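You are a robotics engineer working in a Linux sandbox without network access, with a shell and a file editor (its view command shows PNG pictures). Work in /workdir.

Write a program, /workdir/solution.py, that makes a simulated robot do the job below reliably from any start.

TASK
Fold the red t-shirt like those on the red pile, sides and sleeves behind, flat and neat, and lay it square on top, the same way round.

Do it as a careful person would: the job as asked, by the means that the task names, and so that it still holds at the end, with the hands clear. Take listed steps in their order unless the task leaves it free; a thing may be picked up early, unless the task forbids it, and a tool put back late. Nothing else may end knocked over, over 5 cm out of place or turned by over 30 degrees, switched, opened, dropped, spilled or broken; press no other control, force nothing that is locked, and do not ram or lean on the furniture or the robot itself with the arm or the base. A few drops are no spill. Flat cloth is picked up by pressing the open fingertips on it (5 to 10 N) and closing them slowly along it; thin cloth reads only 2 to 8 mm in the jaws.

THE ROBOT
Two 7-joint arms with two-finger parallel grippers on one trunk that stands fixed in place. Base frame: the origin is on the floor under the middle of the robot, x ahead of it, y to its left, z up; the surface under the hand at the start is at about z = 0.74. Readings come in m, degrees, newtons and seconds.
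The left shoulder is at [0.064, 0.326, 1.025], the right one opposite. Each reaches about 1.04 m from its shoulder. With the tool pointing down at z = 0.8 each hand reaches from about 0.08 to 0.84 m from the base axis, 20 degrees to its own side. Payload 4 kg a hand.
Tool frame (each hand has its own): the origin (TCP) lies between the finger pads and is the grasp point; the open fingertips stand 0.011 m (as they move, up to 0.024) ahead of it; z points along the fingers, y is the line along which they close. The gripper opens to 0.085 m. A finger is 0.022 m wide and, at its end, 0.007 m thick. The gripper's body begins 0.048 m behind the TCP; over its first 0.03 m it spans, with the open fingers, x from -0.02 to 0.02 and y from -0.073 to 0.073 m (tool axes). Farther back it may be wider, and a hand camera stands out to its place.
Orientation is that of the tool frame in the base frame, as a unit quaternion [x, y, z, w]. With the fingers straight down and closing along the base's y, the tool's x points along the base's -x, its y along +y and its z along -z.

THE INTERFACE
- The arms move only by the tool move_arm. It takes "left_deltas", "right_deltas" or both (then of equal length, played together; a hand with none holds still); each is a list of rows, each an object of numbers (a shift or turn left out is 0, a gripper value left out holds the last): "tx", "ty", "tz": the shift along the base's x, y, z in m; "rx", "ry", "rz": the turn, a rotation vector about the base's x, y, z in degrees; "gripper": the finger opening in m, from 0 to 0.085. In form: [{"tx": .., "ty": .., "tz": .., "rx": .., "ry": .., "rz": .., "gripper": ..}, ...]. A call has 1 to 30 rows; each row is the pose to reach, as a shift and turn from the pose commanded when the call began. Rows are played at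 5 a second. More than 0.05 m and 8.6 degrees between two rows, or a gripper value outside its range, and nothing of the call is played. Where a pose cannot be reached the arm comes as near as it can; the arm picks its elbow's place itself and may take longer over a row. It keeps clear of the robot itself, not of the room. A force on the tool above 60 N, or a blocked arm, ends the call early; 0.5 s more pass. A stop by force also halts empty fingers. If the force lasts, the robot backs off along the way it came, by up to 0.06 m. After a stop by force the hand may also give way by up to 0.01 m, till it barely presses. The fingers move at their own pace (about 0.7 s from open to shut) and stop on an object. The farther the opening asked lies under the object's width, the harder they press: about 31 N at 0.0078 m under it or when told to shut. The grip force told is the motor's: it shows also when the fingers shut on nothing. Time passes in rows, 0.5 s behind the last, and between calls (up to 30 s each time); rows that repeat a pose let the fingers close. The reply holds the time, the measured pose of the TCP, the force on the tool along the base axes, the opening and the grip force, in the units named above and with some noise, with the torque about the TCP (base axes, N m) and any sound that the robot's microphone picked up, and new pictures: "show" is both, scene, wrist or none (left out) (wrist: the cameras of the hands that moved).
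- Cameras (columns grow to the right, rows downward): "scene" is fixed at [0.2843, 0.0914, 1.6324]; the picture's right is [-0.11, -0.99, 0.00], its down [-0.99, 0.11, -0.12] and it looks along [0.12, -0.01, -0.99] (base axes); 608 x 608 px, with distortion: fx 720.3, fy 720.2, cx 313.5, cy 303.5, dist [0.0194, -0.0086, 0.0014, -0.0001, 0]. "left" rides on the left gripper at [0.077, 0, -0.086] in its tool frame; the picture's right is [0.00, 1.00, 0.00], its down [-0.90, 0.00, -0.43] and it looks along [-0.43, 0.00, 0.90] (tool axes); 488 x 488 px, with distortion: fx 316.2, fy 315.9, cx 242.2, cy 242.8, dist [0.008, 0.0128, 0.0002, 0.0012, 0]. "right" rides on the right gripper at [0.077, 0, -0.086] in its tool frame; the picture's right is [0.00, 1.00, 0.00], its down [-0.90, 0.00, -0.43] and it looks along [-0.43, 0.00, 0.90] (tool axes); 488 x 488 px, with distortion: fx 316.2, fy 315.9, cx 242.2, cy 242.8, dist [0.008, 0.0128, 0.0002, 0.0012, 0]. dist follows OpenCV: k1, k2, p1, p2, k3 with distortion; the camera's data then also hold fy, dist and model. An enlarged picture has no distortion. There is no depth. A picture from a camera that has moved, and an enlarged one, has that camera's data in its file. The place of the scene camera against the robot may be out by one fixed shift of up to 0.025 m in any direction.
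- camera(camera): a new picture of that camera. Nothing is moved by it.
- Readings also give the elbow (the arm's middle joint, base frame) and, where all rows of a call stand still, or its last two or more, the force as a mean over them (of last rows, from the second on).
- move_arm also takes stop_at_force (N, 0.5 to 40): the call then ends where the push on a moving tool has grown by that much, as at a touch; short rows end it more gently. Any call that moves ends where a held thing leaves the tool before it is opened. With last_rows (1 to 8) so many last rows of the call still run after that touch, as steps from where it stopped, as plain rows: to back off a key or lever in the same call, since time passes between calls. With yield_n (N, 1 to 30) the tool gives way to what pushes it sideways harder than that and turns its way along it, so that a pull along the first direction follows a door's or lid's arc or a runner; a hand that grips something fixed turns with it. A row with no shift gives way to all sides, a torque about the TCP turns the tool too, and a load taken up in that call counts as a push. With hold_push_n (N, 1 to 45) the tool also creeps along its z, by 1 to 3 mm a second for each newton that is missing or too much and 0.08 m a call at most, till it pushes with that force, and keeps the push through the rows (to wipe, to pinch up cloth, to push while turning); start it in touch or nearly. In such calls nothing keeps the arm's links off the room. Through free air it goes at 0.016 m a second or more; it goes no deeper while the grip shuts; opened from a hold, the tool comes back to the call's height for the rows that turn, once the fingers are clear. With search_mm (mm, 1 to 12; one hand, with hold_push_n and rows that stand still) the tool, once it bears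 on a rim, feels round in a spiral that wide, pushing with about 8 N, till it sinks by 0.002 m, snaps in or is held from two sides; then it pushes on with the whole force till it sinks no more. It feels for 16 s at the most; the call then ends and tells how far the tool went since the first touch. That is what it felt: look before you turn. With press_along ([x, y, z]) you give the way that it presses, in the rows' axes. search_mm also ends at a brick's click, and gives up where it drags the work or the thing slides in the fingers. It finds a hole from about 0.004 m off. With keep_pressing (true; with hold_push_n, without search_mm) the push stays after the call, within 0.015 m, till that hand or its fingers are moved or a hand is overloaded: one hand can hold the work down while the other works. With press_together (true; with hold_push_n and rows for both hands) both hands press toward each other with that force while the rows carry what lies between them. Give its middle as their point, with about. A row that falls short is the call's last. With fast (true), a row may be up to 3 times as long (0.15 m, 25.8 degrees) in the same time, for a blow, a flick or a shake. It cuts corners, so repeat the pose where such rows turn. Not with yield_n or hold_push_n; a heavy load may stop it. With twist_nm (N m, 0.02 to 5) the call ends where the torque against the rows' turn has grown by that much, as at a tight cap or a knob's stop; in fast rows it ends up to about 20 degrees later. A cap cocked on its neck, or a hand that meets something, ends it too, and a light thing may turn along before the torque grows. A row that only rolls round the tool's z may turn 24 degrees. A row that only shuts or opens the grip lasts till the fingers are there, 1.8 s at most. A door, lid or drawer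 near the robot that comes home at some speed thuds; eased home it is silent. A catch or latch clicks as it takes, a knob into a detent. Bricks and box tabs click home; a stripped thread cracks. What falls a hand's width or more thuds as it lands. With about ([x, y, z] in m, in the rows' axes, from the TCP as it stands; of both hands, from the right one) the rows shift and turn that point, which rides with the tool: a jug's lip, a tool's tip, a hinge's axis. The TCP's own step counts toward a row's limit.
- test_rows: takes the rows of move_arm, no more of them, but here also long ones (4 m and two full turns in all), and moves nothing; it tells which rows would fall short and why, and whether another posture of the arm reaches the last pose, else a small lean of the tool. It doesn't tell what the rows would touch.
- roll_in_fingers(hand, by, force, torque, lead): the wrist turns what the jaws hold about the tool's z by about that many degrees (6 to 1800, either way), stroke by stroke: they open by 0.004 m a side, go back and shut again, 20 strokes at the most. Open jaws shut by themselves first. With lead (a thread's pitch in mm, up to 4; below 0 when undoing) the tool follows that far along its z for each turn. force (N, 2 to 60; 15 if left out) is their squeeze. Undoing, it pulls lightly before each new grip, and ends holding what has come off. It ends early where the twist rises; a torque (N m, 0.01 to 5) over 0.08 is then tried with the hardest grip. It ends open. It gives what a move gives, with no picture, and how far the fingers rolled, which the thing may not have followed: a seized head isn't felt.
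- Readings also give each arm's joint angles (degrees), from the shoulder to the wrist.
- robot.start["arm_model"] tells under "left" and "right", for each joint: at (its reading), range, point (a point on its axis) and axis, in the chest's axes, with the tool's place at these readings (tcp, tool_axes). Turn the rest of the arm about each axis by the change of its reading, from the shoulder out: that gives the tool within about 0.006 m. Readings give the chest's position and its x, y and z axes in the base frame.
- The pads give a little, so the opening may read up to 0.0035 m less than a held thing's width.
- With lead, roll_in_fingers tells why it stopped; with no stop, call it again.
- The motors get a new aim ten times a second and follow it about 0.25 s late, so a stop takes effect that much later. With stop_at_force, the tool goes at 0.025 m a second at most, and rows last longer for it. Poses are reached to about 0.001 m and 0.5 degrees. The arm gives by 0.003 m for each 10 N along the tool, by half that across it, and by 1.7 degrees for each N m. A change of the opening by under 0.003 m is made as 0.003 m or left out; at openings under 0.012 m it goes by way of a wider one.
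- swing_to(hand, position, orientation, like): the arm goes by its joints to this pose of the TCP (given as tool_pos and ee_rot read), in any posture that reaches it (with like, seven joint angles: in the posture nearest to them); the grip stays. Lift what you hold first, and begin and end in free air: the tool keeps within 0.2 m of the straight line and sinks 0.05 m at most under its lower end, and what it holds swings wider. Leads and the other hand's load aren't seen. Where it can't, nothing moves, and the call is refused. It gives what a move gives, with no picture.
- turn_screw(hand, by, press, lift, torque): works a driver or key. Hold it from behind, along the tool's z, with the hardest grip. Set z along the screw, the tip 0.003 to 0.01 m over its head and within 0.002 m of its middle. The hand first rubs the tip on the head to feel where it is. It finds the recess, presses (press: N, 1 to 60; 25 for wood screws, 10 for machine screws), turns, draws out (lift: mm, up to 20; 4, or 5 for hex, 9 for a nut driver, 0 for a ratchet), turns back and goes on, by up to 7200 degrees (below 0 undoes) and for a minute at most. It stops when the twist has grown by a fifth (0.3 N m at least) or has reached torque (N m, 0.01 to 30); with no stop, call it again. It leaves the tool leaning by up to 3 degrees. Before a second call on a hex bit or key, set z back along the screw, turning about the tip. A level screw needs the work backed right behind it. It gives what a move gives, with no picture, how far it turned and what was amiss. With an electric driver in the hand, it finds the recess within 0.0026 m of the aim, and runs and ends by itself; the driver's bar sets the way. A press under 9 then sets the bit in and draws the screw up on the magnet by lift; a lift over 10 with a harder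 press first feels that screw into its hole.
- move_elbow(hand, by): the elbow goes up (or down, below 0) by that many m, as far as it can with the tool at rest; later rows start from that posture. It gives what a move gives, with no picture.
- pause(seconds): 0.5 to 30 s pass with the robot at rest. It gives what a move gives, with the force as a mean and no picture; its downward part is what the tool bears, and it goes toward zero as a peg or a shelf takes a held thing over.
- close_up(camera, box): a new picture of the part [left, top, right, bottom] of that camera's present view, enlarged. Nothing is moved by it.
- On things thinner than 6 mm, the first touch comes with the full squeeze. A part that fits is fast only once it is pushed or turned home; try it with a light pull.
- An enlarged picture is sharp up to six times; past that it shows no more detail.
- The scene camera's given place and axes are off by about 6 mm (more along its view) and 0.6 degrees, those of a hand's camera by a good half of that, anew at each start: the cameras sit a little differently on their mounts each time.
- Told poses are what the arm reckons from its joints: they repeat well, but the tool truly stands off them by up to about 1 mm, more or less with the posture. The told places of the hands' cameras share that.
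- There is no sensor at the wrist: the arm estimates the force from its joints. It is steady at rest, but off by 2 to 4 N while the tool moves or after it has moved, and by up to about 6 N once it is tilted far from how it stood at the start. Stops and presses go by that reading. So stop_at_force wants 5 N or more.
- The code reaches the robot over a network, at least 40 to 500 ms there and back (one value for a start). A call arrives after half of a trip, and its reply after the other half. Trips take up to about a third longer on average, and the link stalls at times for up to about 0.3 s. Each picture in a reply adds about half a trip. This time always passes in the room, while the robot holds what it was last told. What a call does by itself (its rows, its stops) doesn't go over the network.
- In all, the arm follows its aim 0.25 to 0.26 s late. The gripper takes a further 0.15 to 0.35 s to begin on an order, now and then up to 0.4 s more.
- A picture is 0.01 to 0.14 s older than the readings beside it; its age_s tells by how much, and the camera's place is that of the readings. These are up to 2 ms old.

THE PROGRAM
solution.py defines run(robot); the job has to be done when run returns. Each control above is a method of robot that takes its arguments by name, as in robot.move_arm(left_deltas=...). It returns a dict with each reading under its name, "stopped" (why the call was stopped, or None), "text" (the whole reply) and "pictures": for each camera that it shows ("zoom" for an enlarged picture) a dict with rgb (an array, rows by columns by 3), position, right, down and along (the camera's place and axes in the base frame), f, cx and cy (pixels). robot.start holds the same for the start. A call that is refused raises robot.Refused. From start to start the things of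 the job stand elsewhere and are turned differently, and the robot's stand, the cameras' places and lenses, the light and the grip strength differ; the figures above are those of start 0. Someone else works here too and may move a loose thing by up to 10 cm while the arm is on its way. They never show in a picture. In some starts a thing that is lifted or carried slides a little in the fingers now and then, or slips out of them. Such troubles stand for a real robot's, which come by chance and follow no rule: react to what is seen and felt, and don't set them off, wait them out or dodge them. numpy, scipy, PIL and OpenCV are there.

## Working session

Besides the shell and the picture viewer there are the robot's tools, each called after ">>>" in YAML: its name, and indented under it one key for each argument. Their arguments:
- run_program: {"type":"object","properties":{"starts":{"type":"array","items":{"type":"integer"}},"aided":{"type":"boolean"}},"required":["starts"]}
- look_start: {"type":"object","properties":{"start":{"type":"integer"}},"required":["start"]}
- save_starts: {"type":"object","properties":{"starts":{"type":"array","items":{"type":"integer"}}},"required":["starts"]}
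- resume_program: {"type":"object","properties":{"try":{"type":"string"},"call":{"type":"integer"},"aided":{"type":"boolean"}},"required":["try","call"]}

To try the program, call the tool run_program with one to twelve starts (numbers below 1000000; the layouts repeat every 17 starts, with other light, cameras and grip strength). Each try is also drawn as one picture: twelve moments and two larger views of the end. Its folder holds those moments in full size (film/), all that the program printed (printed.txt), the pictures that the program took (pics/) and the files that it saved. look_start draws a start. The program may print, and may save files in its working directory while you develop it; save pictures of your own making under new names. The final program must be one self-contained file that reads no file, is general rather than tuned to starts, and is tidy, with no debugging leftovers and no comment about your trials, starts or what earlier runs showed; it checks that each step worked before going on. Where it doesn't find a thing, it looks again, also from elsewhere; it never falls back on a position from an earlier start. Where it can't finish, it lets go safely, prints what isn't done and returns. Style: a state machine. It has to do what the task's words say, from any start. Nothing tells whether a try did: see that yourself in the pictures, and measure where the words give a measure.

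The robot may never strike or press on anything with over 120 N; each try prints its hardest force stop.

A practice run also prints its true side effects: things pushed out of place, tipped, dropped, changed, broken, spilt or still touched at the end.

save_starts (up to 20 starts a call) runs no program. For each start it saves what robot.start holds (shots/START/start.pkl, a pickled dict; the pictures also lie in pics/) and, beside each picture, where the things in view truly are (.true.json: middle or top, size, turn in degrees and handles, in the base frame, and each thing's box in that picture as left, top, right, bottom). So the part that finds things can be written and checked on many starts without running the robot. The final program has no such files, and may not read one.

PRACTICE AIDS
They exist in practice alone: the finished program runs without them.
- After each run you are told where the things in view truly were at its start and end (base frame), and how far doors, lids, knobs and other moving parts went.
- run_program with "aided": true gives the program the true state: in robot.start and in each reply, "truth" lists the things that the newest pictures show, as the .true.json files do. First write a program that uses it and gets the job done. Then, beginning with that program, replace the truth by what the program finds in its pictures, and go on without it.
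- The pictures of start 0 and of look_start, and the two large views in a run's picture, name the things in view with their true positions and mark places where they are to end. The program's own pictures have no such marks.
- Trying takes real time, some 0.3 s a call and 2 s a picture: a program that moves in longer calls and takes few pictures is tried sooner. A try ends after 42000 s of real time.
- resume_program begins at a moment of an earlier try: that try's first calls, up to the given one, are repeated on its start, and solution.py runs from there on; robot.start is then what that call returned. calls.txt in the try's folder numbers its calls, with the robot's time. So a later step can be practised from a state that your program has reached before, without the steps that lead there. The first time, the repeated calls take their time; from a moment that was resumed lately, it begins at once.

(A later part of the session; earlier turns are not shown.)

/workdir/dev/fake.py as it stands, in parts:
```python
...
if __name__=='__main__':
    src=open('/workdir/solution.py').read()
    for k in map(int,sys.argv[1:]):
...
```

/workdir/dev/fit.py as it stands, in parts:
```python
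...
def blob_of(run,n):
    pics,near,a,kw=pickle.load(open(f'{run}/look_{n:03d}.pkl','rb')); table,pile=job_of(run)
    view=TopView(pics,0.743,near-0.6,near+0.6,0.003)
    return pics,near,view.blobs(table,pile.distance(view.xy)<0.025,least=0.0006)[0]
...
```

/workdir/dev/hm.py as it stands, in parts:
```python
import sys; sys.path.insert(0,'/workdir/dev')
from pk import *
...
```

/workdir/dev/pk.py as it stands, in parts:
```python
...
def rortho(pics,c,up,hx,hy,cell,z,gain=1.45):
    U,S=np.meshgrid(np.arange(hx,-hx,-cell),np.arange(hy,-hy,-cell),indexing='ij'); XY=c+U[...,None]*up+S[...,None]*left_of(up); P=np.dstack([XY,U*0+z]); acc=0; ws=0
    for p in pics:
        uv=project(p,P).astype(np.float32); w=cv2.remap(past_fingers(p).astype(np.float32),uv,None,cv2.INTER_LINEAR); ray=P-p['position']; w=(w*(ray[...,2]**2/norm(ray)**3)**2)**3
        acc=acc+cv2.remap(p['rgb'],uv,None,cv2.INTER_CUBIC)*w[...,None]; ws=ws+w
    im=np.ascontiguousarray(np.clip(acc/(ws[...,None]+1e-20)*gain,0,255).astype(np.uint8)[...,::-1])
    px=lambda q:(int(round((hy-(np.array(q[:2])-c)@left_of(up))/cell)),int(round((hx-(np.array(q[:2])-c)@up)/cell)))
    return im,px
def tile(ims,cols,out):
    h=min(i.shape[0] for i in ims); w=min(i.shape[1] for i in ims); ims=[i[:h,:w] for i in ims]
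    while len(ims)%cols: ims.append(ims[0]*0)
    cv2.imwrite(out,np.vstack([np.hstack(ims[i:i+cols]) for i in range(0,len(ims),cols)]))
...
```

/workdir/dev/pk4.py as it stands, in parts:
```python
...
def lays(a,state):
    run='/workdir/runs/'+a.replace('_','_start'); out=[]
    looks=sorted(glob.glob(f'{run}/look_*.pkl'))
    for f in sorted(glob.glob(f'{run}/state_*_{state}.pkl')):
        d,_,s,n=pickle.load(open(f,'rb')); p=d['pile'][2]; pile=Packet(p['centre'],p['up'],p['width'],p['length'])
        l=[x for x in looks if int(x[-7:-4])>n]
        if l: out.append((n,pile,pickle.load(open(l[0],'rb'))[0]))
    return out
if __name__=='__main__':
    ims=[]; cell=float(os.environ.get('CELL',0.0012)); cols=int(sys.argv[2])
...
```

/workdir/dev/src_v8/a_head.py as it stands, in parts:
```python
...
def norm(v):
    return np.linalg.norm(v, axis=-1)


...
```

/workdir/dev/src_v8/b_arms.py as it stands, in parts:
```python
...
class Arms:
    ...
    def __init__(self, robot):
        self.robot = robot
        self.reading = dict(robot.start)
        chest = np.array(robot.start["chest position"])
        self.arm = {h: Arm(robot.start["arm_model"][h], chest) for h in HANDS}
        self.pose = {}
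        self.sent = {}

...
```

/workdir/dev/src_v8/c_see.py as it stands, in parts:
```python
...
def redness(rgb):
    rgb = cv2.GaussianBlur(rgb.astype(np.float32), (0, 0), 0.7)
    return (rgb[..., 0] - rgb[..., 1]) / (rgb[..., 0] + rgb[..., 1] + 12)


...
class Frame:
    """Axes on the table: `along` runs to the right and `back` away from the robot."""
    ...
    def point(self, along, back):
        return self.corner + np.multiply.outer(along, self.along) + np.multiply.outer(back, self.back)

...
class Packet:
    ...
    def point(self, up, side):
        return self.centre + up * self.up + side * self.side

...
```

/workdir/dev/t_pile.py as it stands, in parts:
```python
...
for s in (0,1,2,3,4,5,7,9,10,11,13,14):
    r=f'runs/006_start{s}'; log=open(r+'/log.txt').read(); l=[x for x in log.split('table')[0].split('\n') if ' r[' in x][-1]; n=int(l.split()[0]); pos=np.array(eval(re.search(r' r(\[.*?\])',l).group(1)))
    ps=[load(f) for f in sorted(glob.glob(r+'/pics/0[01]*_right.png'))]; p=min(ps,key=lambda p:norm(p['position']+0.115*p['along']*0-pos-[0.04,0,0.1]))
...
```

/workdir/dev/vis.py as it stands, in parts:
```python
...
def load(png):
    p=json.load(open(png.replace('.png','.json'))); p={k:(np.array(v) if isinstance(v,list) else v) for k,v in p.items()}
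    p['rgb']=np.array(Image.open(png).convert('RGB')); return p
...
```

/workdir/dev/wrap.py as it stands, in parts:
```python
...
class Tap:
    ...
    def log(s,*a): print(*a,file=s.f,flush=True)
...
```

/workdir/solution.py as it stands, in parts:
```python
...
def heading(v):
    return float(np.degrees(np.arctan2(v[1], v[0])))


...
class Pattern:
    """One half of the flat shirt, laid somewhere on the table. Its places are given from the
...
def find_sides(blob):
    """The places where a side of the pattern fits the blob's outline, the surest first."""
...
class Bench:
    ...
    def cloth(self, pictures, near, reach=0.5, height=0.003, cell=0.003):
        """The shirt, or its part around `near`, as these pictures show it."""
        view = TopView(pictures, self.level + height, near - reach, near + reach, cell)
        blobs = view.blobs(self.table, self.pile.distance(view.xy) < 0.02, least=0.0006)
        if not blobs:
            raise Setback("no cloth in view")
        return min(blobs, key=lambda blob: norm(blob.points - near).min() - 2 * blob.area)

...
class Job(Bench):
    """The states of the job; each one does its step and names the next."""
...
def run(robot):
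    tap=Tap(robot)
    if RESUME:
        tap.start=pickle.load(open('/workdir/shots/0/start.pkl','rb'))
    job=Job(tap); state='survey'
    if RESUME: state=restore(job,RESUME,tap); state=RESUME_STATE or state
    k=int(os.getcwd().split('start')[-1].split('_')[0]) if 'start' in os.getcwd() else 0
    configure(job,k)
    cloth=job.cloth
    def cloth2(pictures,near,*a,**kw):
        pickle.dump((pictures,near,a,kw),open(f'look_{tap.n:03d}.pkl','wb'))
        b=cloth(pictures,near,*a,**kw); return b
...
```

View /workdir/o.png

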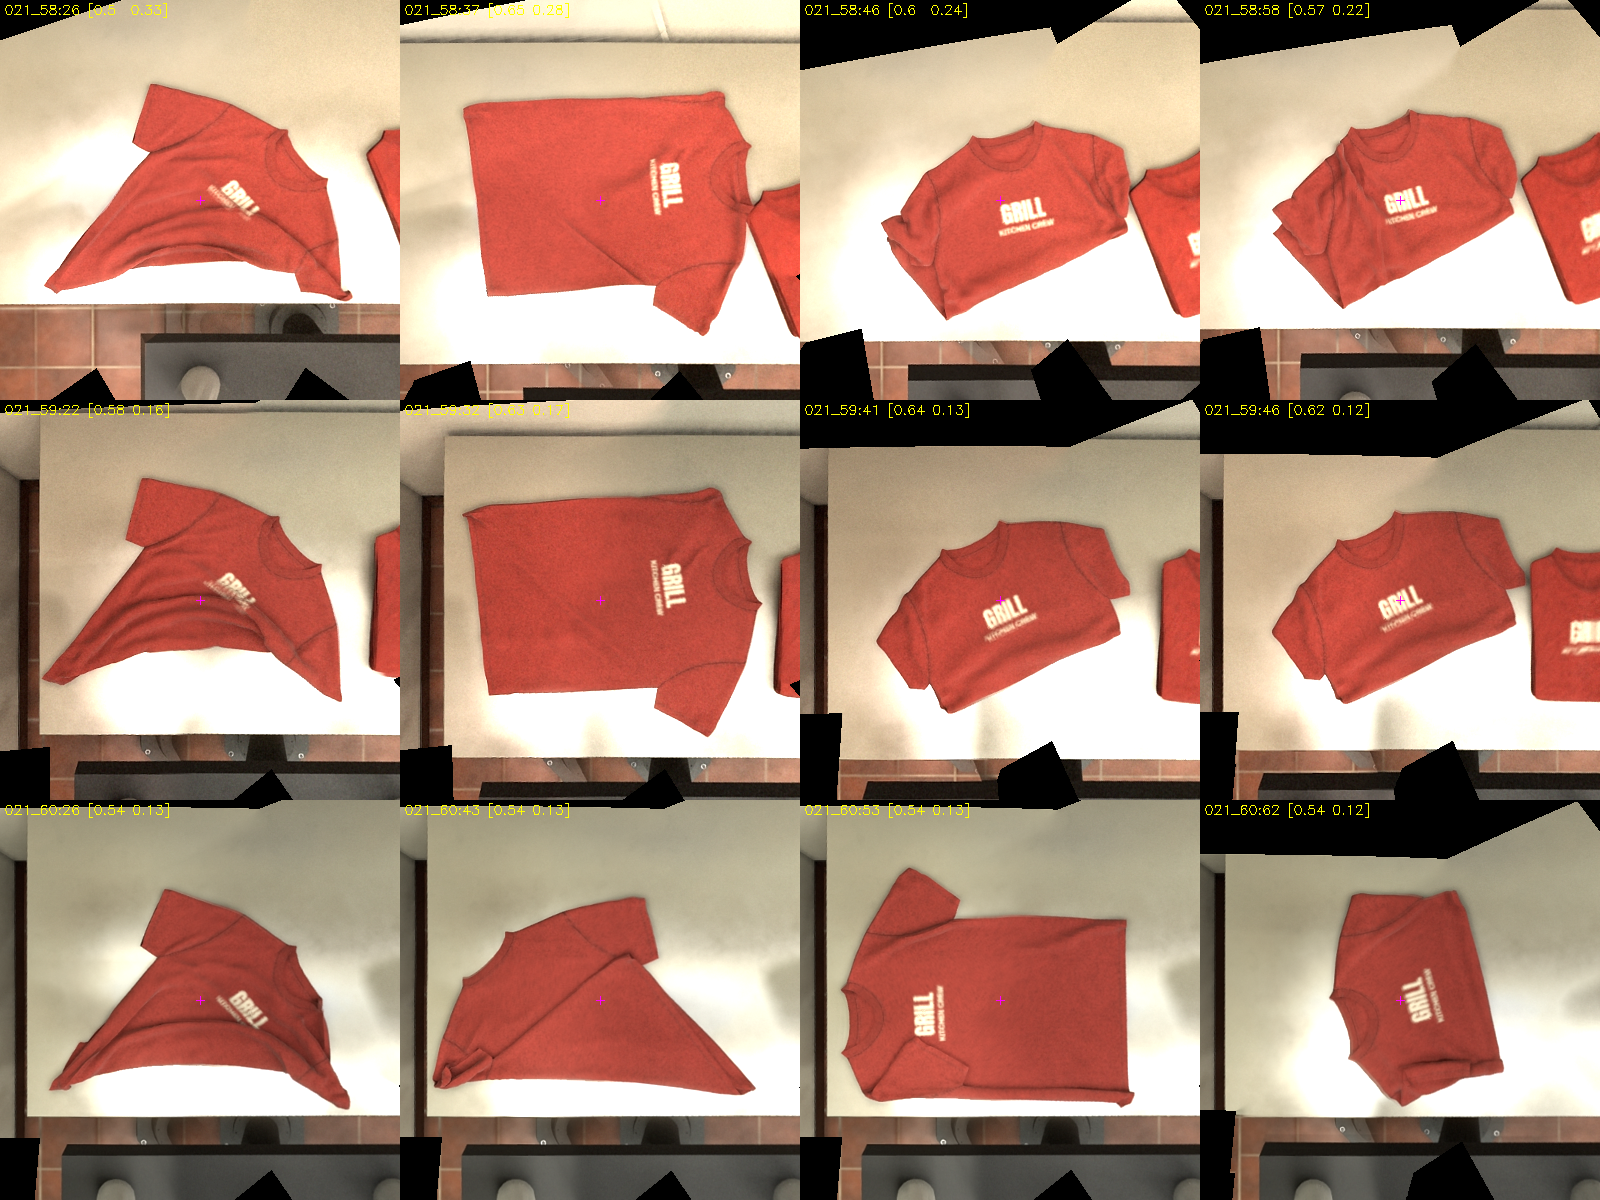

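```bash
cd /workdir; for k in 59 61 51 56 54; do echo "--- $k"; sed -n '/== take_side_line/,/judge/p' runs/021_start$k/log.txt | head -34 | sed 's/ J\[[^]]*\]//g' | grep -v 'move[0-9]*F' | cut -c1-220 | awk '/judge/{print; exit}{print}'; done
```

```text
--- 59
== take_side_line
45 161.4s/5909 move3 l[0.6396,0.3236,1.2203] w85.2 F[-1.1,0.2,-0.1] g0 r[0.624,-0.099,1.2213] w85.2 F[-0.7,-0.9,0.4] g0 
46 163.6s/5918 move1 l[0.5197,0.3234,1.2196] w85.2 F[-1.1,1.0,0.5] g0 r[0.5186,-0.0762,1.2191] w85.2 F[0.3,-1.1,0.9] g0 
   half 25 0.004 0.0012 [ 0.365 -0.007] [0.306 0.333 0.357 0.367 0.333 0.305] [0.233 0.239]
   pinch {'left': ([0.657, 0.308], -155), 'right': ([0.424, 0.197], 25)} {'thick': 0.006, 'least': {'left': 0.005}}
47 166.8s/5967 move7 l[0.657,0.3078,0.7733] w75.2 F[-0.8,2.1,-0.1] g0 r[0.4241,0.1962,0.7796] w50.4 F[-0.1,-0.1,-0.1] g0 
50 180.5s/6828 move12 l[0.6578,0.3085,0.7682] w8.8 F[-0.5,-1.2,4.5] g6 r[0.4244,0.1968,0.7701] w5.2 F[1.4,-0.5,4.0] g39 
51 181.8s/6924 move3 l[0.6585,0.3074,0.7681] w7.2 F[-1.4,-0.5,5.0] g11 
52 183.1s/7028 move3 l[0.6586,0.3074,0.768] w6.0 F[-1.9,-0.4,6.8] g39 
== lay_on_pile
53 188.3s/7364 move18 l[0.6548,-0.1156,1.336] w5.6 F[-2.7,0.0,-1.9] g39 r[0.3938,-0.1296,1.3429] w4.8 F[1.4,-1.3,-0.8] g39 
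54 192.9s/7654 move18 l[0.6393,-0.4617,1.0252] w5.6 F[-1.9,0.2,-0.6] g38 r[0.4263,-0.6223,1.0369] w4.8 F[0.1,0.8,-0.9] g39 
55 196.9s/7985 move15 l[0.6682,-0.2112,0.8218] w5.6 F[-1.7,1.2,0.2] g39 r[0.413,-0.1998,0.8229] w4.8 F[0.2,-1.8,1.2] g38 
56 199.2s/8164 move6 r[0.4134,-0.1992,0.922] w44.8 F[-0.1,-0.1,0.4] g0 
== check_packet
57 200.9s/8286 move3 r[0.5392,-0.3753,1.1897] w84.8 F[0.4,-0.8,-0.4] g0 
   judge [0.01  0.034] [0.011 0.007 0.009] (array([-0.02234983,  0.00036106]), -9.263926450142051, 0.06)
--- 61
== take_side_line
47 164.4s/5891 move2 l[0.6521,0.3365,1.2197] w85.1 F[-0.9,-0.7,-0.3] g0 r[0.6199,-0.087,1.2197] w85.1 F[-0.5,-1.3,-1.1] g0 
48 166.4s/5898 move2 l[0.5126,0.3351,1.2195] w85.1 F[-0.8,0.5,0.9] g0 r[0.5163,-0.0645,1.2205] w85.1 F[-0.3,-0.9,-0.6] g0 
   half 22 0.003 0.0006 [ 0.364 -0.008] [0.304 0.33  0.356 0.368 0.336 0.311] [0.223 0.238]
   pinch {'left': ([0.653, 0.323], -158), 'right': ([0.419, 0.228], 22)} {'thick': 0.006, 'least': {'left': 0.005}}
49 169.5s/5966 move7 l[0.6518,0.3227,0.774] w75.2 F[-0.4,0.1,1.4] g0 r[0.4186,0.2288,0.7804] w50.4 F[-0.9,-2.6,-0.2] g0 
52 182.2s/6829 move12 l[0.6545,0.3235,0.7702] w8.4 F[-0.3,-0.6,5.5] g13 r[0.4191,0.2276,0.7693] w6.3 F[0.1,-0.8,2.8] g5 
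53 183.9s/6968 move3 r[0.4203,0.228,0.7691] w5.6 F[0.0,-1.1,4.6] g8 
54 185.3s/7078 move3 r[0.4204,0.2282,0.7689] w4.9 F[0.0,-0.7,5.2] g23 
== lay_on_pile
55 190.7s/7422 move19 l[0.5936,-0.0751,1.3391] w8.0 F[0.5,0.5,0.8] g12 r[0.3605,-0.1914,1.3419] w4.9 F[-0.8,-0.4,-0.7] g23 
56 195.1s/7714 move18 l[0.7171,-0.3979,1.0247] w7.7 F[-0.1,-0.4,1.3] g11 r[0.5898,-0.6318,1.036] w4.9 F[-0.2,1.2,-0.5] g24 
57 199.0s/8023 move15 l[0.6441,-0.1625,0.822] w7.7 F[0.4,-1.4,2.6] g12 r[0.4085,-0.2499,0.8232] w4.9 F[1.4,-1.3,1.1] g23 
58 201.8s/8242 move6 r[0.408,-0.2501,0.921] w44.8 F[0.5,0.3,0.2] g0 
== check_packet
59 203.7s/8385 move3 r[0.5911,-0.3623,1.189] w84.7 F[-0.3,0.1,-1.4] g0 
   judge [0.012 0.009] [0.007 0.006 0.004] (array([-0.02178262, -0.00877362]), -3.927875356580188, 0.06)
--- 51
== take_side_line
45 159.9s/5571 move3 l[0.6345,0.3114,1.2206] w85.1 F[-0.3,-0.2,1.1] g0 r[0.6192,-0.1118,1.2216] w84.8 F[-0.7,-1.2,0.9] g0 
46 162.4s/5581 move1 l[0.5158,0.3109,1.2201] w85.1 F[-0.5,0.4,1.5] g0 r[0.5166,-0.0873,1.2183] w84.8 F[-1.2,-1.2,0.1] g0 
   half 26 0.003 0.0009 [ 0.366 -0.001] [0.298 0.328 0.358 0.368 0.336 0.314] [0.227 0.237]
   pinch {'left': ([0.639, 0.3], -153), 'right': ([0.414, 0.187], 27)} {'thick': 0.006, 'least': {'left': 0.005}}
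47 165.9s/5636 move7 l[0.6387,0.3005,0.7723] w75.2 F[0.2,-0.5,1.0] g0 r[0.4133,0.1858,0.7802] w49.9 F[-1.7,-1.1,0.7] g0 
50 179.9s/6574 move12 l[0.6402,0.3004,0.7688] w9.0 F[0.4,-1.0,6.1] g7 r[0.4138,0.187,0.77] w7.0 F[-1.7,-3.0,3.6] g13 
== lay_on_pile
51 184.4s/6844 move18 l[0.6214,-0.1236,1.3389] w8.3 F[-2.1,0.2,0.5] g6 r[0.3667,-0.1492,1.3446] w6.7 F[-0.1,-0.2,-0.2] g12 
52 189.3s/7129 move18 l[0.6192,-0.4693,1.0252] w8.3 F[-3.4,-0.2,1.5] g6 r[0.4203,-0.6391,1.0369] w6.7 F[-3.3,-2.0,0.1] g11 
53 194.4s/7550 move15 l[0.6376,-0.2203,0.8223] w8.0 F[0.4,-2.0,2.7] g6 r[0.3881,-0.2189,0.8225] w6.4 F[-1.4,-2.3,0.5] g11 
54 197.2s/7791 move6 r[0.3892,-0.2168,0.9214] w45.4 F[-0.7,-2.9,-0.1] g0 
== check_packet
55 199.3s/7952 move3 r[0.5208,-0.3883,1.1898] w85.1 F[-1.9,-0.4,2.0] g0 
   judge [0.019 0.017] [0.002 0.008 0.005] (array([-0.01921184, -0.01049639]), -5.969167593704341, 0.06)
--- 56
== take_side_line
45 162.4s/6338 move2 l[0.6362,0.3467,1.22] w85.2 F[-1.8,1.6,1.5] g0 r[0.6019,-0.0772,1.2218] w85.2 F[2.1,0.1,0.1] g0 
46 165.0s/6346 move2 l[0.4978,0.348,1.2203] w85.2 F[-0.5,-0.2,0.8] g0 r[0.4975,-0.0522,1.2178] w85.2 F[1.7,1.0,0.2] g0 
   half 30 0.003 0.0005 [ 0.371 -0.007] [0.302 0.331 0.361 0.376 0.34  0.316] [0.227 0.243]
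   pinch {'left': ([0.603, 0.341], -150), 'right': ([0.386, 0.215], 30)} {'thick': 0.006, 'least': {'left': 0.005}}
47 168.4s/6393 move7 l[0.6016,0.3412,0.7733] w75.1 F[-0.8,0.2,1.0] g0 r[0.386,0.2148,0.7795] w50.0 F[2.4,1.8,2.1] g0 
50 182.4s/7320 move12 l[0.6038,0.3407,0.7689] w8.3 F[-0.6,0.1,5.1] g4 r[0.3871,0.2161,0.7695] w4.4 F[1.3,3.0,4.1] g33 
51 183.8s/7438 move3 l[0.6039,0.3409,0.7689] w7.1 F[-0.8,-1.8,4.7] g9 
52 186.0s/7632 move3 l[0.6043,0.3411,0.7689] w6.0 F[-1.6,0.9,6.8] g33 
== lay_on_pile
53 191.6s/7984 move18 l[0.5966,-0.083,1.3386] w5.6 F[-1.5,0.2,1.7] g33 r[0.3449,-0.0597,1.3441] w4.4 F[2.4,3.9,-0.5] g33 
54 196.6s/8260 move18 l[0.5297,-0.424,1.0312] w5.6 F[0.0,-0.7,3.6] g33 r[0.3035,-0.5489,1.037] w4.4 F[1.6,6.2,1.1] g32 
55 201.0s/8545 move15 l[0.5971,-0.1816,0.823] w5.6 F[1.1,-0.1,2.9] g33 r[0.3504,-0.1312,0.8222] w4.4 F[0.9,0.8,0.6] g33 
56 203.7s/8734 move6 r[0.3454,-0.1342,0.922] w44.9 F[-0.8,2.3,1.0] g0 
== check_packet
57 206.3s/8897 move3 r[0.4532,-0.3232,1.1893] w85.2 F[1.5,2.5,0.1] g0 
   judge [0.014 0.021] [0.009 0.009 0.008] (array([-0.02945123, -0.00372177]), -1.594460299848393, 0.06)
--- 54
== take_side_line
45 144.1s/5442 move3 l[0.6371,0.3072,1.2205] w85.3 F[-0.1,-1.0,-0.4] g0 r[0.6222,-0.1162,1.2213] w85.3 F[-0.3,-1.4,-0.4] g0 
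46 146.2s/5450 move1 l[0.5157,0.3051,1.2194] w85.3 F[0.8,0.3,-1.1] g0 r[0.5188,-0.0947,1.2186] w85.3 F[0.3,-1.3,-1.0] g0 
   half 27 0.007 0.0009 [ 0.367 -0.013] [0.299 0.329 0.361 0.366 0.332 0.304] [0.22  0.227]
   pinch {'left': ([0.639, 0.293], -154), 'right': ([0.412, 0.181], 26)} {'thick': 0.006, 'least': {'left': 0.005}}
47 148.7s/5476 move7 l[0.6389,0.2933,0.7729] w75.2 F[1.8,-0.4,0.7] g0 r[0.4118,0.1814,0.7795] w50.4 F[0.7,0.4,-1.0] g0 
50 156.5s/5928 move12 l[0.6401,0.2923,0.7705] w10.4 F[-0.4,-1.4,3.8] g20 r[0.414,0.1819,0.7692] w7.6 F[1.5,-0.5,2.7] g16 
== lay_on_pile
51 161.7s/6267 move19 l[0.6246,-0.1451,1.3372] w9.2 F[-2.4,0.5,-2.7] g16 r[0.3706,-0.1376,1.3438] w6.9 F[1.4,-1.2,-0.6] g15 
52 166.3s/6542 move18 l[0.5773,-0.4889,1.0265] w8.8 F[-0.7,-0.4,-4.5] g16 r[0.3571,-0.6295,1.0372] w6.9 F[1.3,-0.3,-0.1] g14 
53 170.1s/6829 move15 l[0.6287,-0.2425,0.8217] w8.8 F[0.4,-2.1,-1.4] g16 r[0.3832,-0.2067,0.8227] w6.9 F[-0.4,-1.8,-0.3] g15 
54 172.3s/7013 move6 r[0.3843,-0.2066,0.9213] w44.8 F[0.0,-2.2,-1.1] g0 
== check_packet
55 173.9s/7130 move3 r[0.4934,-0.3944,1.1898] w84.8 F[0.2,0.4,-1.0] g0 
   judge [0.018 0.011] [0.009 0.013 0.005] (array([-0.01538219,  0.00326207]), 0.37574941646089144, 0.06)
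```

```bash
cd /workdir; ls runs/021_start59/pics | sed -n '60,130p' | grep png | tr '\n' ' '; sed -n '46,60p' runs/021_start59/calls.txt | cut -c1-150; ls dev
```

```text
024_left.png 024_right.png 024_scene.png 025_left.png 025_right.png 025_scene.png 026_left.png 026_right.png 027_left.png 027_right.png 035_left.png 035_right.png 035_scene.png 036_left.png 036_right.png 036_scene.png 037_left.png 037_right.png 037_scene.png 038_left.png 038_right.png 038_scene.png 039_left.png 039_right.png 040_left.png 040_right.png 048_left.png 048_right.png 048_scene.png 049_left.png 049_right.png 049_scene.png 050_left.png 050_right.png 050_scene.png 051_left.png 46 163.6 s move_arm
47 166.8 s move_arm
48 168.5 s move_arm
49 170.3 s move_arm
50 180.5 s move_arm
51 181.8 s move_arm
52 183.1 s move_arm
53 188.3 s move_arm
54 192.9 s move_arm
55 196.9 s move_arm
56 199.2 s move_arm
57 200.9 s move_arm
58 203.0 s move_arm
59 205.4 s move_arm
60 208.7 s move_arm
build.sh
cfg.py
cfg_dry.py
cfg_dry2.py
cfg_main.py
col.py
e1.py
e2.py
e3.py
fake.py
feat.py
fit.py
g.png
g2.png
grid.py
grips.py
half.npy
hf.py
hm.py
hm2.py
layouts.py
lg.sh
lib.py
m0.png
m1.png
matplotlib_free.py
mont.py
ortho.py
ov.py
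piles.pkl
pk.py
pk2.py
pk3.py
pk4.py
plans.py
skel.py
solution_010.py
solution_014.py
solution_016.py
solution_018.py
solution_021.py
solution_keep.py
src_v4
src_v5
src_v6
src_v7
src_v8
sv.py
t2.py
t_h2.py
t_heap.py
t_pile.py
t_table.py
tips.py
vis.py
wrap.py
zl.py
```

```bash
cd /workdir; cat > dev/seq.py <<'E'
"""seq.py out run_k ... : hand pictures during the first lay_on_pile"""
import sys,glob,json,re,cv2,numpy as np
rows=[]
for a in sys.argv[2:]:
    run='/workdir/runs/'+a.replace('_','_start'); L=open(run+'/log.txt').read().split('== lay_on_pile')[1].split('\n')
    calls=[l for l in L if re.match(r'\d+ ',l)][:3]; ims=[]
    J=[(f,json.load(open(f))) for f in sorted(glob.glob(run+'/pics/*_right.json'))]
    for l in calls:
        p=np.array(eval(re.search(r' r(\[.*?\])',l)[1]))
        f=[f for f,j in J if abs(np.linalg.norm(np.array(j['position'])-p)-0.1154)<0.004][0 if 0 else -1] if 0 else min(J,key=lambda x:abs(np.linalg.norm(np.array(x[1]['position'])-p)-0.1154))[0]
        for c in ('left','right'):
            im=cv2.resize(cv2.imread(f.replace('right.json',c+'.png')),(300,300)); cv2.putText(im,f'{a} {l.split()[0]} {c} {f[-14:-11]}',(4,14),0,.5,(0,255,255),1); ims.append(im)
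    rows.append(np.hstack(ims))
cv2.imwrite(sys.argv[1],np.vstack(rows))
E
python3 dev/seq.py o.png 021_59 021_61 021_51 021_56; for k in 51 52 53 54 55 56 57 59 61 62; do echo $k; sed -n '/== lay_on_pile/,/judge/p' runs/021_start$k/log.txt | grep '  T ' | head -4 | cut -c1-170; done | head -30
```

```text
51
52
53
54
55
56
57
59
61
62
```

View /workdir/o.png

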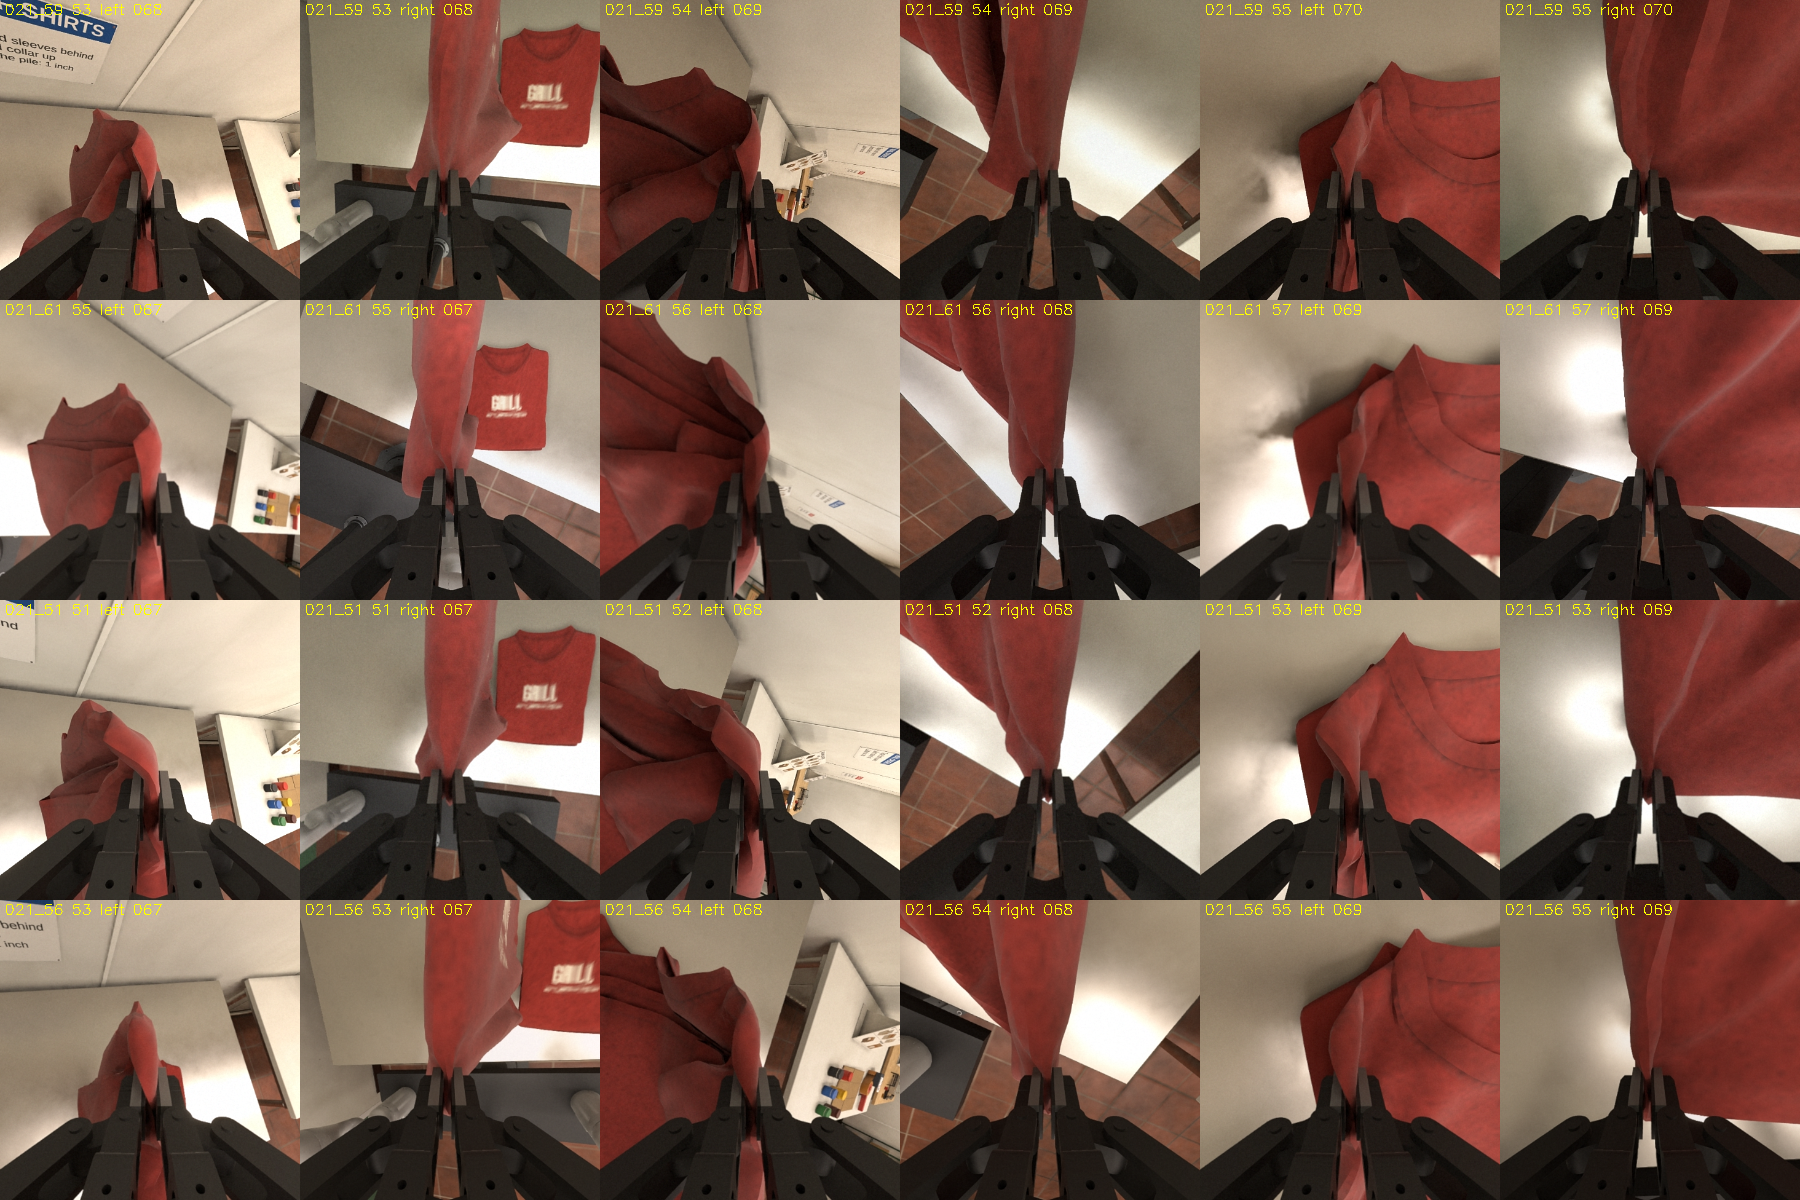

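```bash
cd /workdir; cat > dev/hf2.py <<'E'
"""hf2.py out cols state run_k ... : the half fold in the piece's frame"""
import sys; sys.path.insert(0,'/workdir/dev')
from hm import *
ims=[]; cols=int(sys.argv[2])
for a in sys.argv[4:]:
    run='/workdir/runs/'+a.replace('_','_start'); looks=sorted(glob.glob(f'{run}/look_*.pkl'))
    for f in sorted(glob.glob(f'{run}/state_*_{sys.argv[3]}.pkl'))[:1]:
        d,_,s,n=pickle.load(open(f,'rb')); p=d['piece'][2]; piece=Frame(p['corner'],p['back'])
        l=[x for x in looks if int(x[-7:-4])>n][0]; pics=pickle.load(open(l,'rb'))[0]
        im,px=rortho(pics,piece.point(0,0.17),piece.back,0.23,0.38,0.0017,0.747)
        g=im.astype(np.float32); r=g[...,2]; m=np.median(r[redness(im[...,::-1])>0.3]); im=np.clip((g/m)**1.6*170,0,255).astype(np.uint8)
        cv2.putText(im,f'{a} {n}',(4,14),0,.5,(0,0,0),3); cv2.putText(im,f'{a} {n}',(4,14),0,.5,(255,255,255),1); ims.append(im)
while len(ims)%cols: ims.append(ims[0]*0)
tile(ims,cols,sys.argv[1])
E
python3 dev/hf2.py o.png 4 fetch_pile 021_5{1,2,3,4,5,6,7,8,9} 021_6{0,1,2}
for r in runs/018_start* runs/021_start*; do python3 - $r <<'E'
import sys,re
t=open(sys.argv[1]+'/log.txt').read()
if '== lay_on_pile' in t:
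    pre,post=t.split('== lay_on_pile')[:2]; pre=pre.split('== take_side_line')[-1]
    ws=re.findall(r' l\[[^]]*\] w([\d.]+) F\[[^]]*\] g(\d+)',pre); ws=[f'{w}/{g}' for w,g in ws if float(w)<20]
    w2=re.findall(r' l\[[^]]*\] w([\d.]+) F\[[^]]*\] g(\d+)',post)[:1]
    h=re.findall(r'half -?\d+ .*',pre); j=re.findall(r'judge (\[.*?\]) (\[.*?\])',post)[:1]
    print(sys.argv[1][5:],ws,w2,h[-1][:48] if h else '',j)
E
done
```

```text
018_start34 ['6.7/29'] [('6.4', '28')] half 23 0.002 0.0009 [ 0.361 -0.011] [0.306 0.32 []
018_start37 ['8.5/7'] [('8.1', '6')] half 26 0.006 0.001 [ 0.368 -0.009] [0.313 0.338 []
018_start39 ['7.2/12'] [('6.8', '11')] half 28 0.002 0.001 [ 0.366 -0.011] [0.311 0.328 []
018_start40 ['6.5/36'] [('6.5', '35')] half 25 0.003 0.001 [ 0.368 -0.   ] [0.307 0.332 []
018_start42 ['7.2/14'] [('6.7', '13')] half 25 0.001 0.0006 [ 0.36  -0.001] [0.301 0.32 []
018_start46 ['8.2/18'] [('7.5', '17')] half 32 0.002 0.0009 [ 0.36  -0.015] [0.308 0.33 []
018_start47 ['7.6/16'] [('7.3', '16')] half 21 0.007 0.0009 [ 0.367 -0.002] [0.306 0.33 []
018_start48 ['7.9/14'] [('7.6', '12')] half 25 0.007 0.0008 [0.373 0.001] [0.313 0.337  []
018_start50 ['7.6/39'] [('7.2', '37')] half 23 0.004 0.0004 [ 0.376 -0.013] [0.303 0.33 []
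021_start51 ['9.0/7'] [('8.3', '6')] half 26 0.003 0.0009 [ 0.366 -0.001] [0.298 0.32 [('[0.019 0.017]', '[0.002 0.008 0.005]')]
021_start52 ['7.5/19'] [('7.3', '18')] half 23 0.004 0.0007 [ 0.353 -0.007] [0.291 0.32 [('[0.016 0.   ]', '[0.004 0.012 0.005]')]
021_start53 ['8.4/22'] [('8.1', '22')] half 91 0.007 0.001 [ 0.353 -0.008] [0.305 0.321 [('[0.007 0.004]', '[0.003 0.012 0.008]')]
021_start54 ['10.4/20'] [('9.2', '16')] half 27 0.007 0.0009 [ 0.367 -0.013] [0.299 0.32 [('[0.018 0.011]', '[0.009 0.013 0.005]')]
021_start55 ['6.4/27'] [('6.1', '27')] half 57 0.003 0.0009 [ 0.345 -0.026] [0.305 0.31 [('[0.023 0.002]', '[0.01  0.005 0.004]')]
021_start56 ['8.3/4', '7.1/9', '6.0/33'] [('5.6', '33')] half 30 0.003 0.0005 [ 0.371 -0.007] [0.302 0.33 [('[0.014 0.021]', '[0.009 0.009 0.008]')]
021_start57 ['8.5/7'] [('8.2', '6')] half 23 0.007 0.0007 [ 0.376 -0.003] [0.312 0.34 [('[0.018 0.015]', '[0.018 0.004 0.009]')]
021_start58 ['5.2/39'] [('4.8', '39')] half 28 0.003 0.0008 [ 0.357 -0.042] [0.316 0.33 [('[0.009 0.084]', '[0.    0.017 0.003]')]
021_start59 ['8.8/6', '7.2/11', '6.0/39'] [('5.6', '39')] half 25 0.004 0.0012 [ 0.365 -0.007] [0.306 0.33 [('[0.01  0.034]', '[0.011 0.007 0.009]')]
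021_start60 ['8.8/33'] [('8.4', '33')] half 103 0.002 0.0009 [0.356 0.02 ] [0.282 0.314 [('[0.005 0.007]', '[0.02  0.014 0.007]')]
021_start61 ['8.4/13'] [('8.0', '12')] half 22 0.003 0.0006 [ 0.364 -0.008] [0.304 0.33 [('[0.012 0.009]', '[0.007 0.006 0.004]')]
021_start62 ['7.8/20'] [('7.8', '19')] half 26 0.001 0.0023 [ 0.366 -0.014] [0.301 0.32 [('[0.013 0.009]', '[0.007 0.009 0.004]')]
```

View /workdir/o.png

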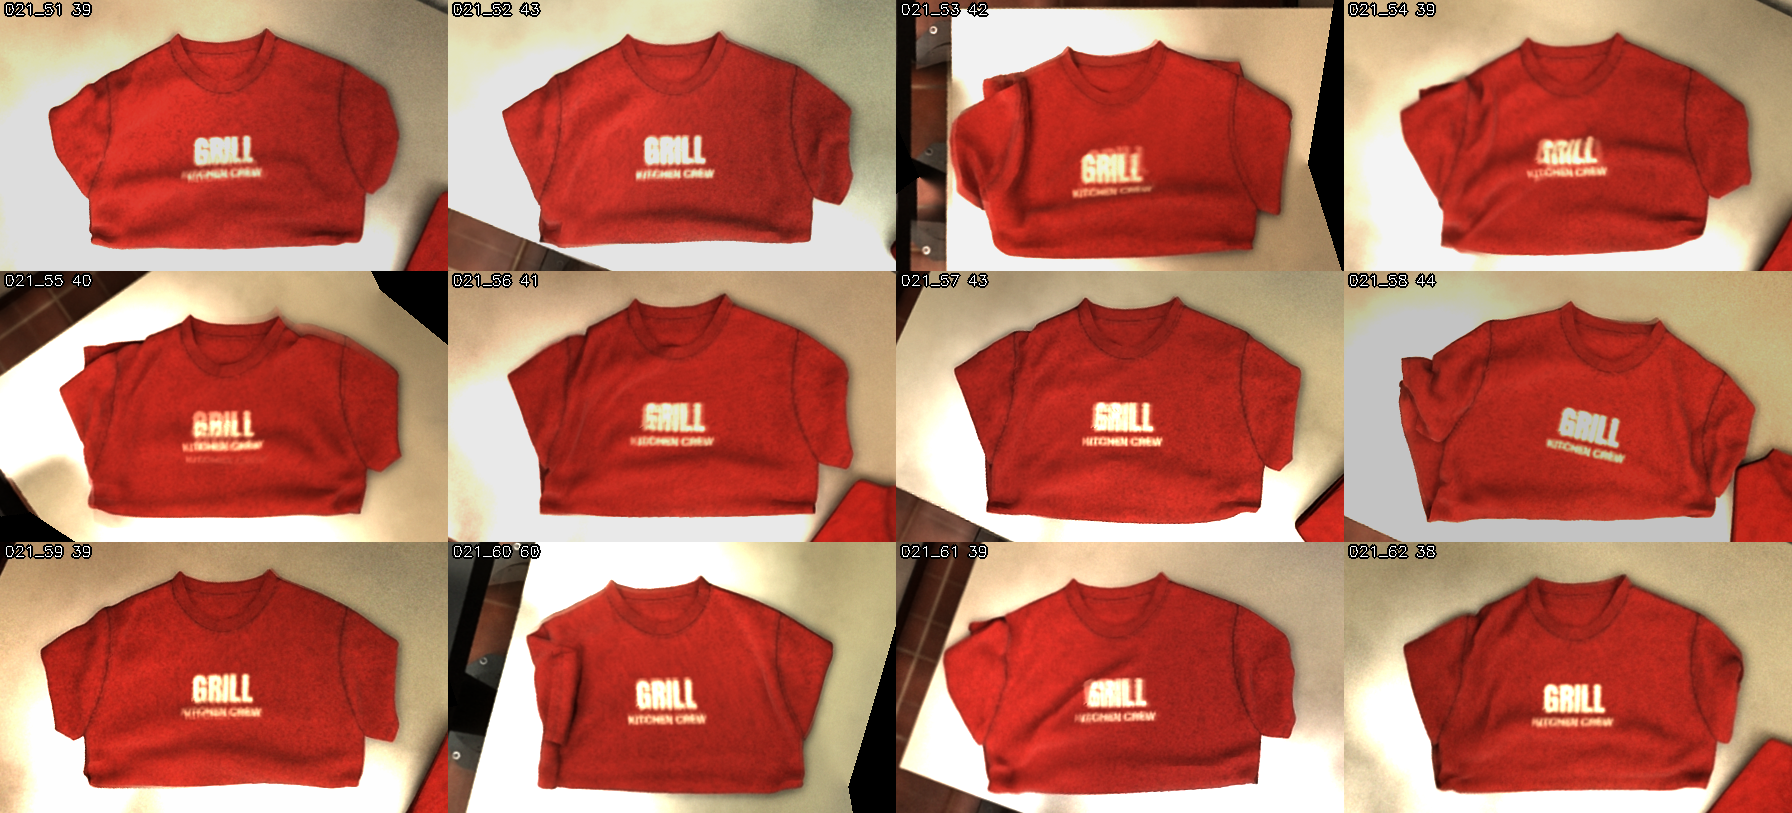

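```bash
cd /workdir; ls -l --time-style=full-iso runs/021_start*/truth.pkl runs/021_start51/film.png runs/021_start51/state_000* | awk '{print $6,$7,$9}'; cat dev/grips.py; grep -l 'slipped' runs/01[4-9]_*/printed.txt runs/02*/printed.txt | while read f; do echo $f; grep slipped $f; done
```

```text
1970-01-01 00:00:00.000000000 runs/021_start51/film.png
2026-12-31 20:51:39.245283085 runs/021_start51/state_000_survey.pkl
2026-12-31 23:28:23.340143313 runs/021_start51/truth.pkl
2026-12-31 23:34:20.189482651 runs/021_start52/truth.pkl
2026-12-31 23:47:42.293014560 runs/021_start53/truth.pkl
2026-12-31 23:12:24.033845654 runs/021_start54/truth.pkl
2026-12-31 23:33:41.144546784 runs/021_start55/truth.pkl
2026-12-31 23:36:43.029615239 runs/021_start56/truth.pkl
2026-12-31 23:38:25.038005851 runs/021_start57/truth.pkl
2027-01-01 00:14:08.746343429 runs/021_start58/truth.pkl
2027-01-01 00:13:13.215753101 runs/021_start59/truth.pkl
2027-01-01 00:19:03.741509476 runs/021_start60/truth.pkl
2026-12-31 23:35:12.647335012 runs/021_start61/truth.pkl
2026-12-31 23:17:49.330840705 runs/021_start62/truth.pkl
import re,glob,sys
for f in sorted(sum([glob.glob(f'/workdir/runs/{r}_start*/log.txt') for r in sys.argv[1:]],[])):
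    L=open(f).read().split('\n'); state=''; out=[]
    for i,l in enumerate(L):
        if l.startswith('=='): state=l[3:]
        if l.startswith('   pinch'):
            hands=re.findall(r"'(left|right)': \(\[",l); calls=[x for x in L[i+1:i+22] if re.match(r'\d+ ',x)]
            j=1+len(hands)
            if len(calls)<=j+1: continue
            dt=float(calls[j].split()[1].split('s')[0])-float(calls[j-1].split()[1].split('s')[0])
            s=state[:8]+f' {dt:.0f}s'
            for h in hands:
                seq=[re.search(rf' {h[0]}\[.*?w([\d.]+) F\[(.*?)\] g(\d+)',c) for c in calls[j:j+3]]
                s+=' '+h[0]+':'+'>'.join(f'{m.group(1)}/{m.group(3)}' for m in seq if m)
            if any('slipped' in x for x in L[i:i+12]): s+=' SLIP'
            out.append(s)
    if any(a in '-v' for a in sys.argv[1:]): print(f.split('/')[-2],*out,sep='\n   ')
    else: print(f.split('/')[-2][:3],f.split('start')[1][:-8],' | '.join(o[9:] for o in out if o.startswith('take_cor')))
runs/016_start1/printed.txt
setback in take_opposite the cloth slipped out of the left hand
runs/016_start4/printed.txt
setback in take_opposite the cloth slipped out of the left hand
```

```bash
cd /workdir; cat > dev/insp.py <<'E'
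"""insp.py out run_k:look ... : what inspect sees"""
import sys,pickle,glob,os
exec(open('/workdir/solution.py').read())
class R: start=pickle.load(open('/workdir/shots/0/start.pkl','rb'))
def job_at(run,n):
    f=[f for f in sorted(glob.glob(f'{run}/state_*.pkl')) if int(os.path.basename(f)[6:9])<n][-1]
    j=Job(R); d=pickle.load(open(f,'rb'))[0]
    def dec(v):
        if isinstance(v,tuple) and len(v)==3 and isinstance(v[0],str) and v[0]=='@':
            o=object.__new__(globals()[v[1]]); vars(o).update({k:dec(x) for k,x in v[2].items()}); return o
        if isinstance(v,dict): return {k:dec(x) for k,x in v.items()}
        return v
    for k,v in dec(d).items():
        if v is not None: setattr(j,k,v)
    j.note=lambda *a:None
    return j,os.path.basename(f)
def shirt_at(a):
    r,n=a.split(':'); run='/workdir/runs/'+r.replace('_','_start'); n=int(n)
    j,f=job_at(run,n); pics,near,aa,kw=pickle.load(open(f'{run}/look_{n:03d}.pkl','rb'))
    return j,j.cloth(pics,near,*aa,**kw)
if __name__=='__main__':
    ims=[]
    for a in sys.argv[2:]:
        j,b=shirt_at(a); S=find_sides(b); v=b.view
        im=np.clip(np.dstack([v.grey*(1-v.red*.9),v.grey*(1-v.red*.9),v.grey*(1+2.2*v.red)])*1.15,0,255).astype(np.uint8)
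        ij=np.round((b.outline-v.low)/v.cell).astype(int); im[ij[:,0],ij[:,1]]=(255,255,0)
        im=cv2.resize(im,None,fx=2,fy=2)
        for s,c in zip(S[:2],((0,255,0),(255,0,255))):
            for m in s.top.point(np.vstack([Pattern.TOP,Pattern.ARM,Pattern.FOOT])):
                i,k=np.round((m-v.low)/v.cell*2).astype(int); cv2.circle(im,(int(k),int(i)),1,c,-1)
        print(a,[(round(1000*float(x.doubt),1),bool(x.open_hem),round(heading(x.top.up))) for x in S]); ims.append(im[::-1,::-1][:860,:860])
    cv2.imwrite(sys.argv[1],np.hstack(ims))
E
python3 dev/insp.py o.png 021_58:37 021_60:26; grep -E 'lane|pinch' runs/021_start58/log.txt | head; grep lane runs/021_start5[1279]/log.txt
```

```text
021_58:37 [(13.4, True, -68), (14.3, False, -85), (14.6, False, -114), (14.7, True, -88), (18.8, False, 119)]
021_60:26 [(11.4, False, -58), (16.4, False, -79), (19.5, False, 80), (32.9, False, -39), (33.4, False, 56)]
   pinch {'left': ([0.44, 0.533], -17)} {'thick': 0.008}
   pinch {'right': ([0.409, 0.038], 115)} {'thick': 0.004}
   lane 0.68 -1 [0.284 0.329] 0 travel 0.56
   pinch {'left': ([0.305, 0.683], -46), 'right': ([0.715, 0.265], 134)} {}
   lane 0.62 1 [0.869 0.299] 5 travel 0.6
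   pinch {'left': ([0.876, 0.341], -160), 'right': ([0.467, 0.189], 20)} {}
   pinch {'left': ([0.651, 0.356], -161), 'right': ([0.389, 0.266], 19)} {'thick': 0.006, 'least': {'left': 0.005}}
   pinch {'left': ([0.626, 0.379], -158), 'right': ([0.381, 0.277], 22)} {'thick': 0.006, 'least': {'left': 0.005}}
   pinch {'right': ([0.336, -0.182], 16)} {'thick': 0.065}
   pinch {'right': ([0.347, -0.178], 16)} {'thick': 0.065}
runs/021_start51/log.txt:   lane 0.68 -1 [0.281 0.203] 0 travel 0.56
runs/021_start51/log.txt:   lane 0.62 1 [0.851 0.188] 5 travel 0.57
runs/021_start52/log.txt:   lane 0.68 -1 [0.386 0.209] -8 travel 0.54
runs/021_start52/log.txt:   lane 0.62 1 [0.867 0.199] 7 travel 0.58
runs/021_start57/log.txt:   lane 0.68 -1 [0.341 0.209] 0 travel 0.56
runs/021_start57/log.txt:   lane 0.62 1 [0.866 0.237] 5 travel 0.6
runs/021_start59/log.txt:   lane 0.68 -1 [0.359 0.163] 0 travel 0.56
runs/021_start59/log.txt:   lane 0.62 1 [0.854 0.193] 5 travel 0.58
```

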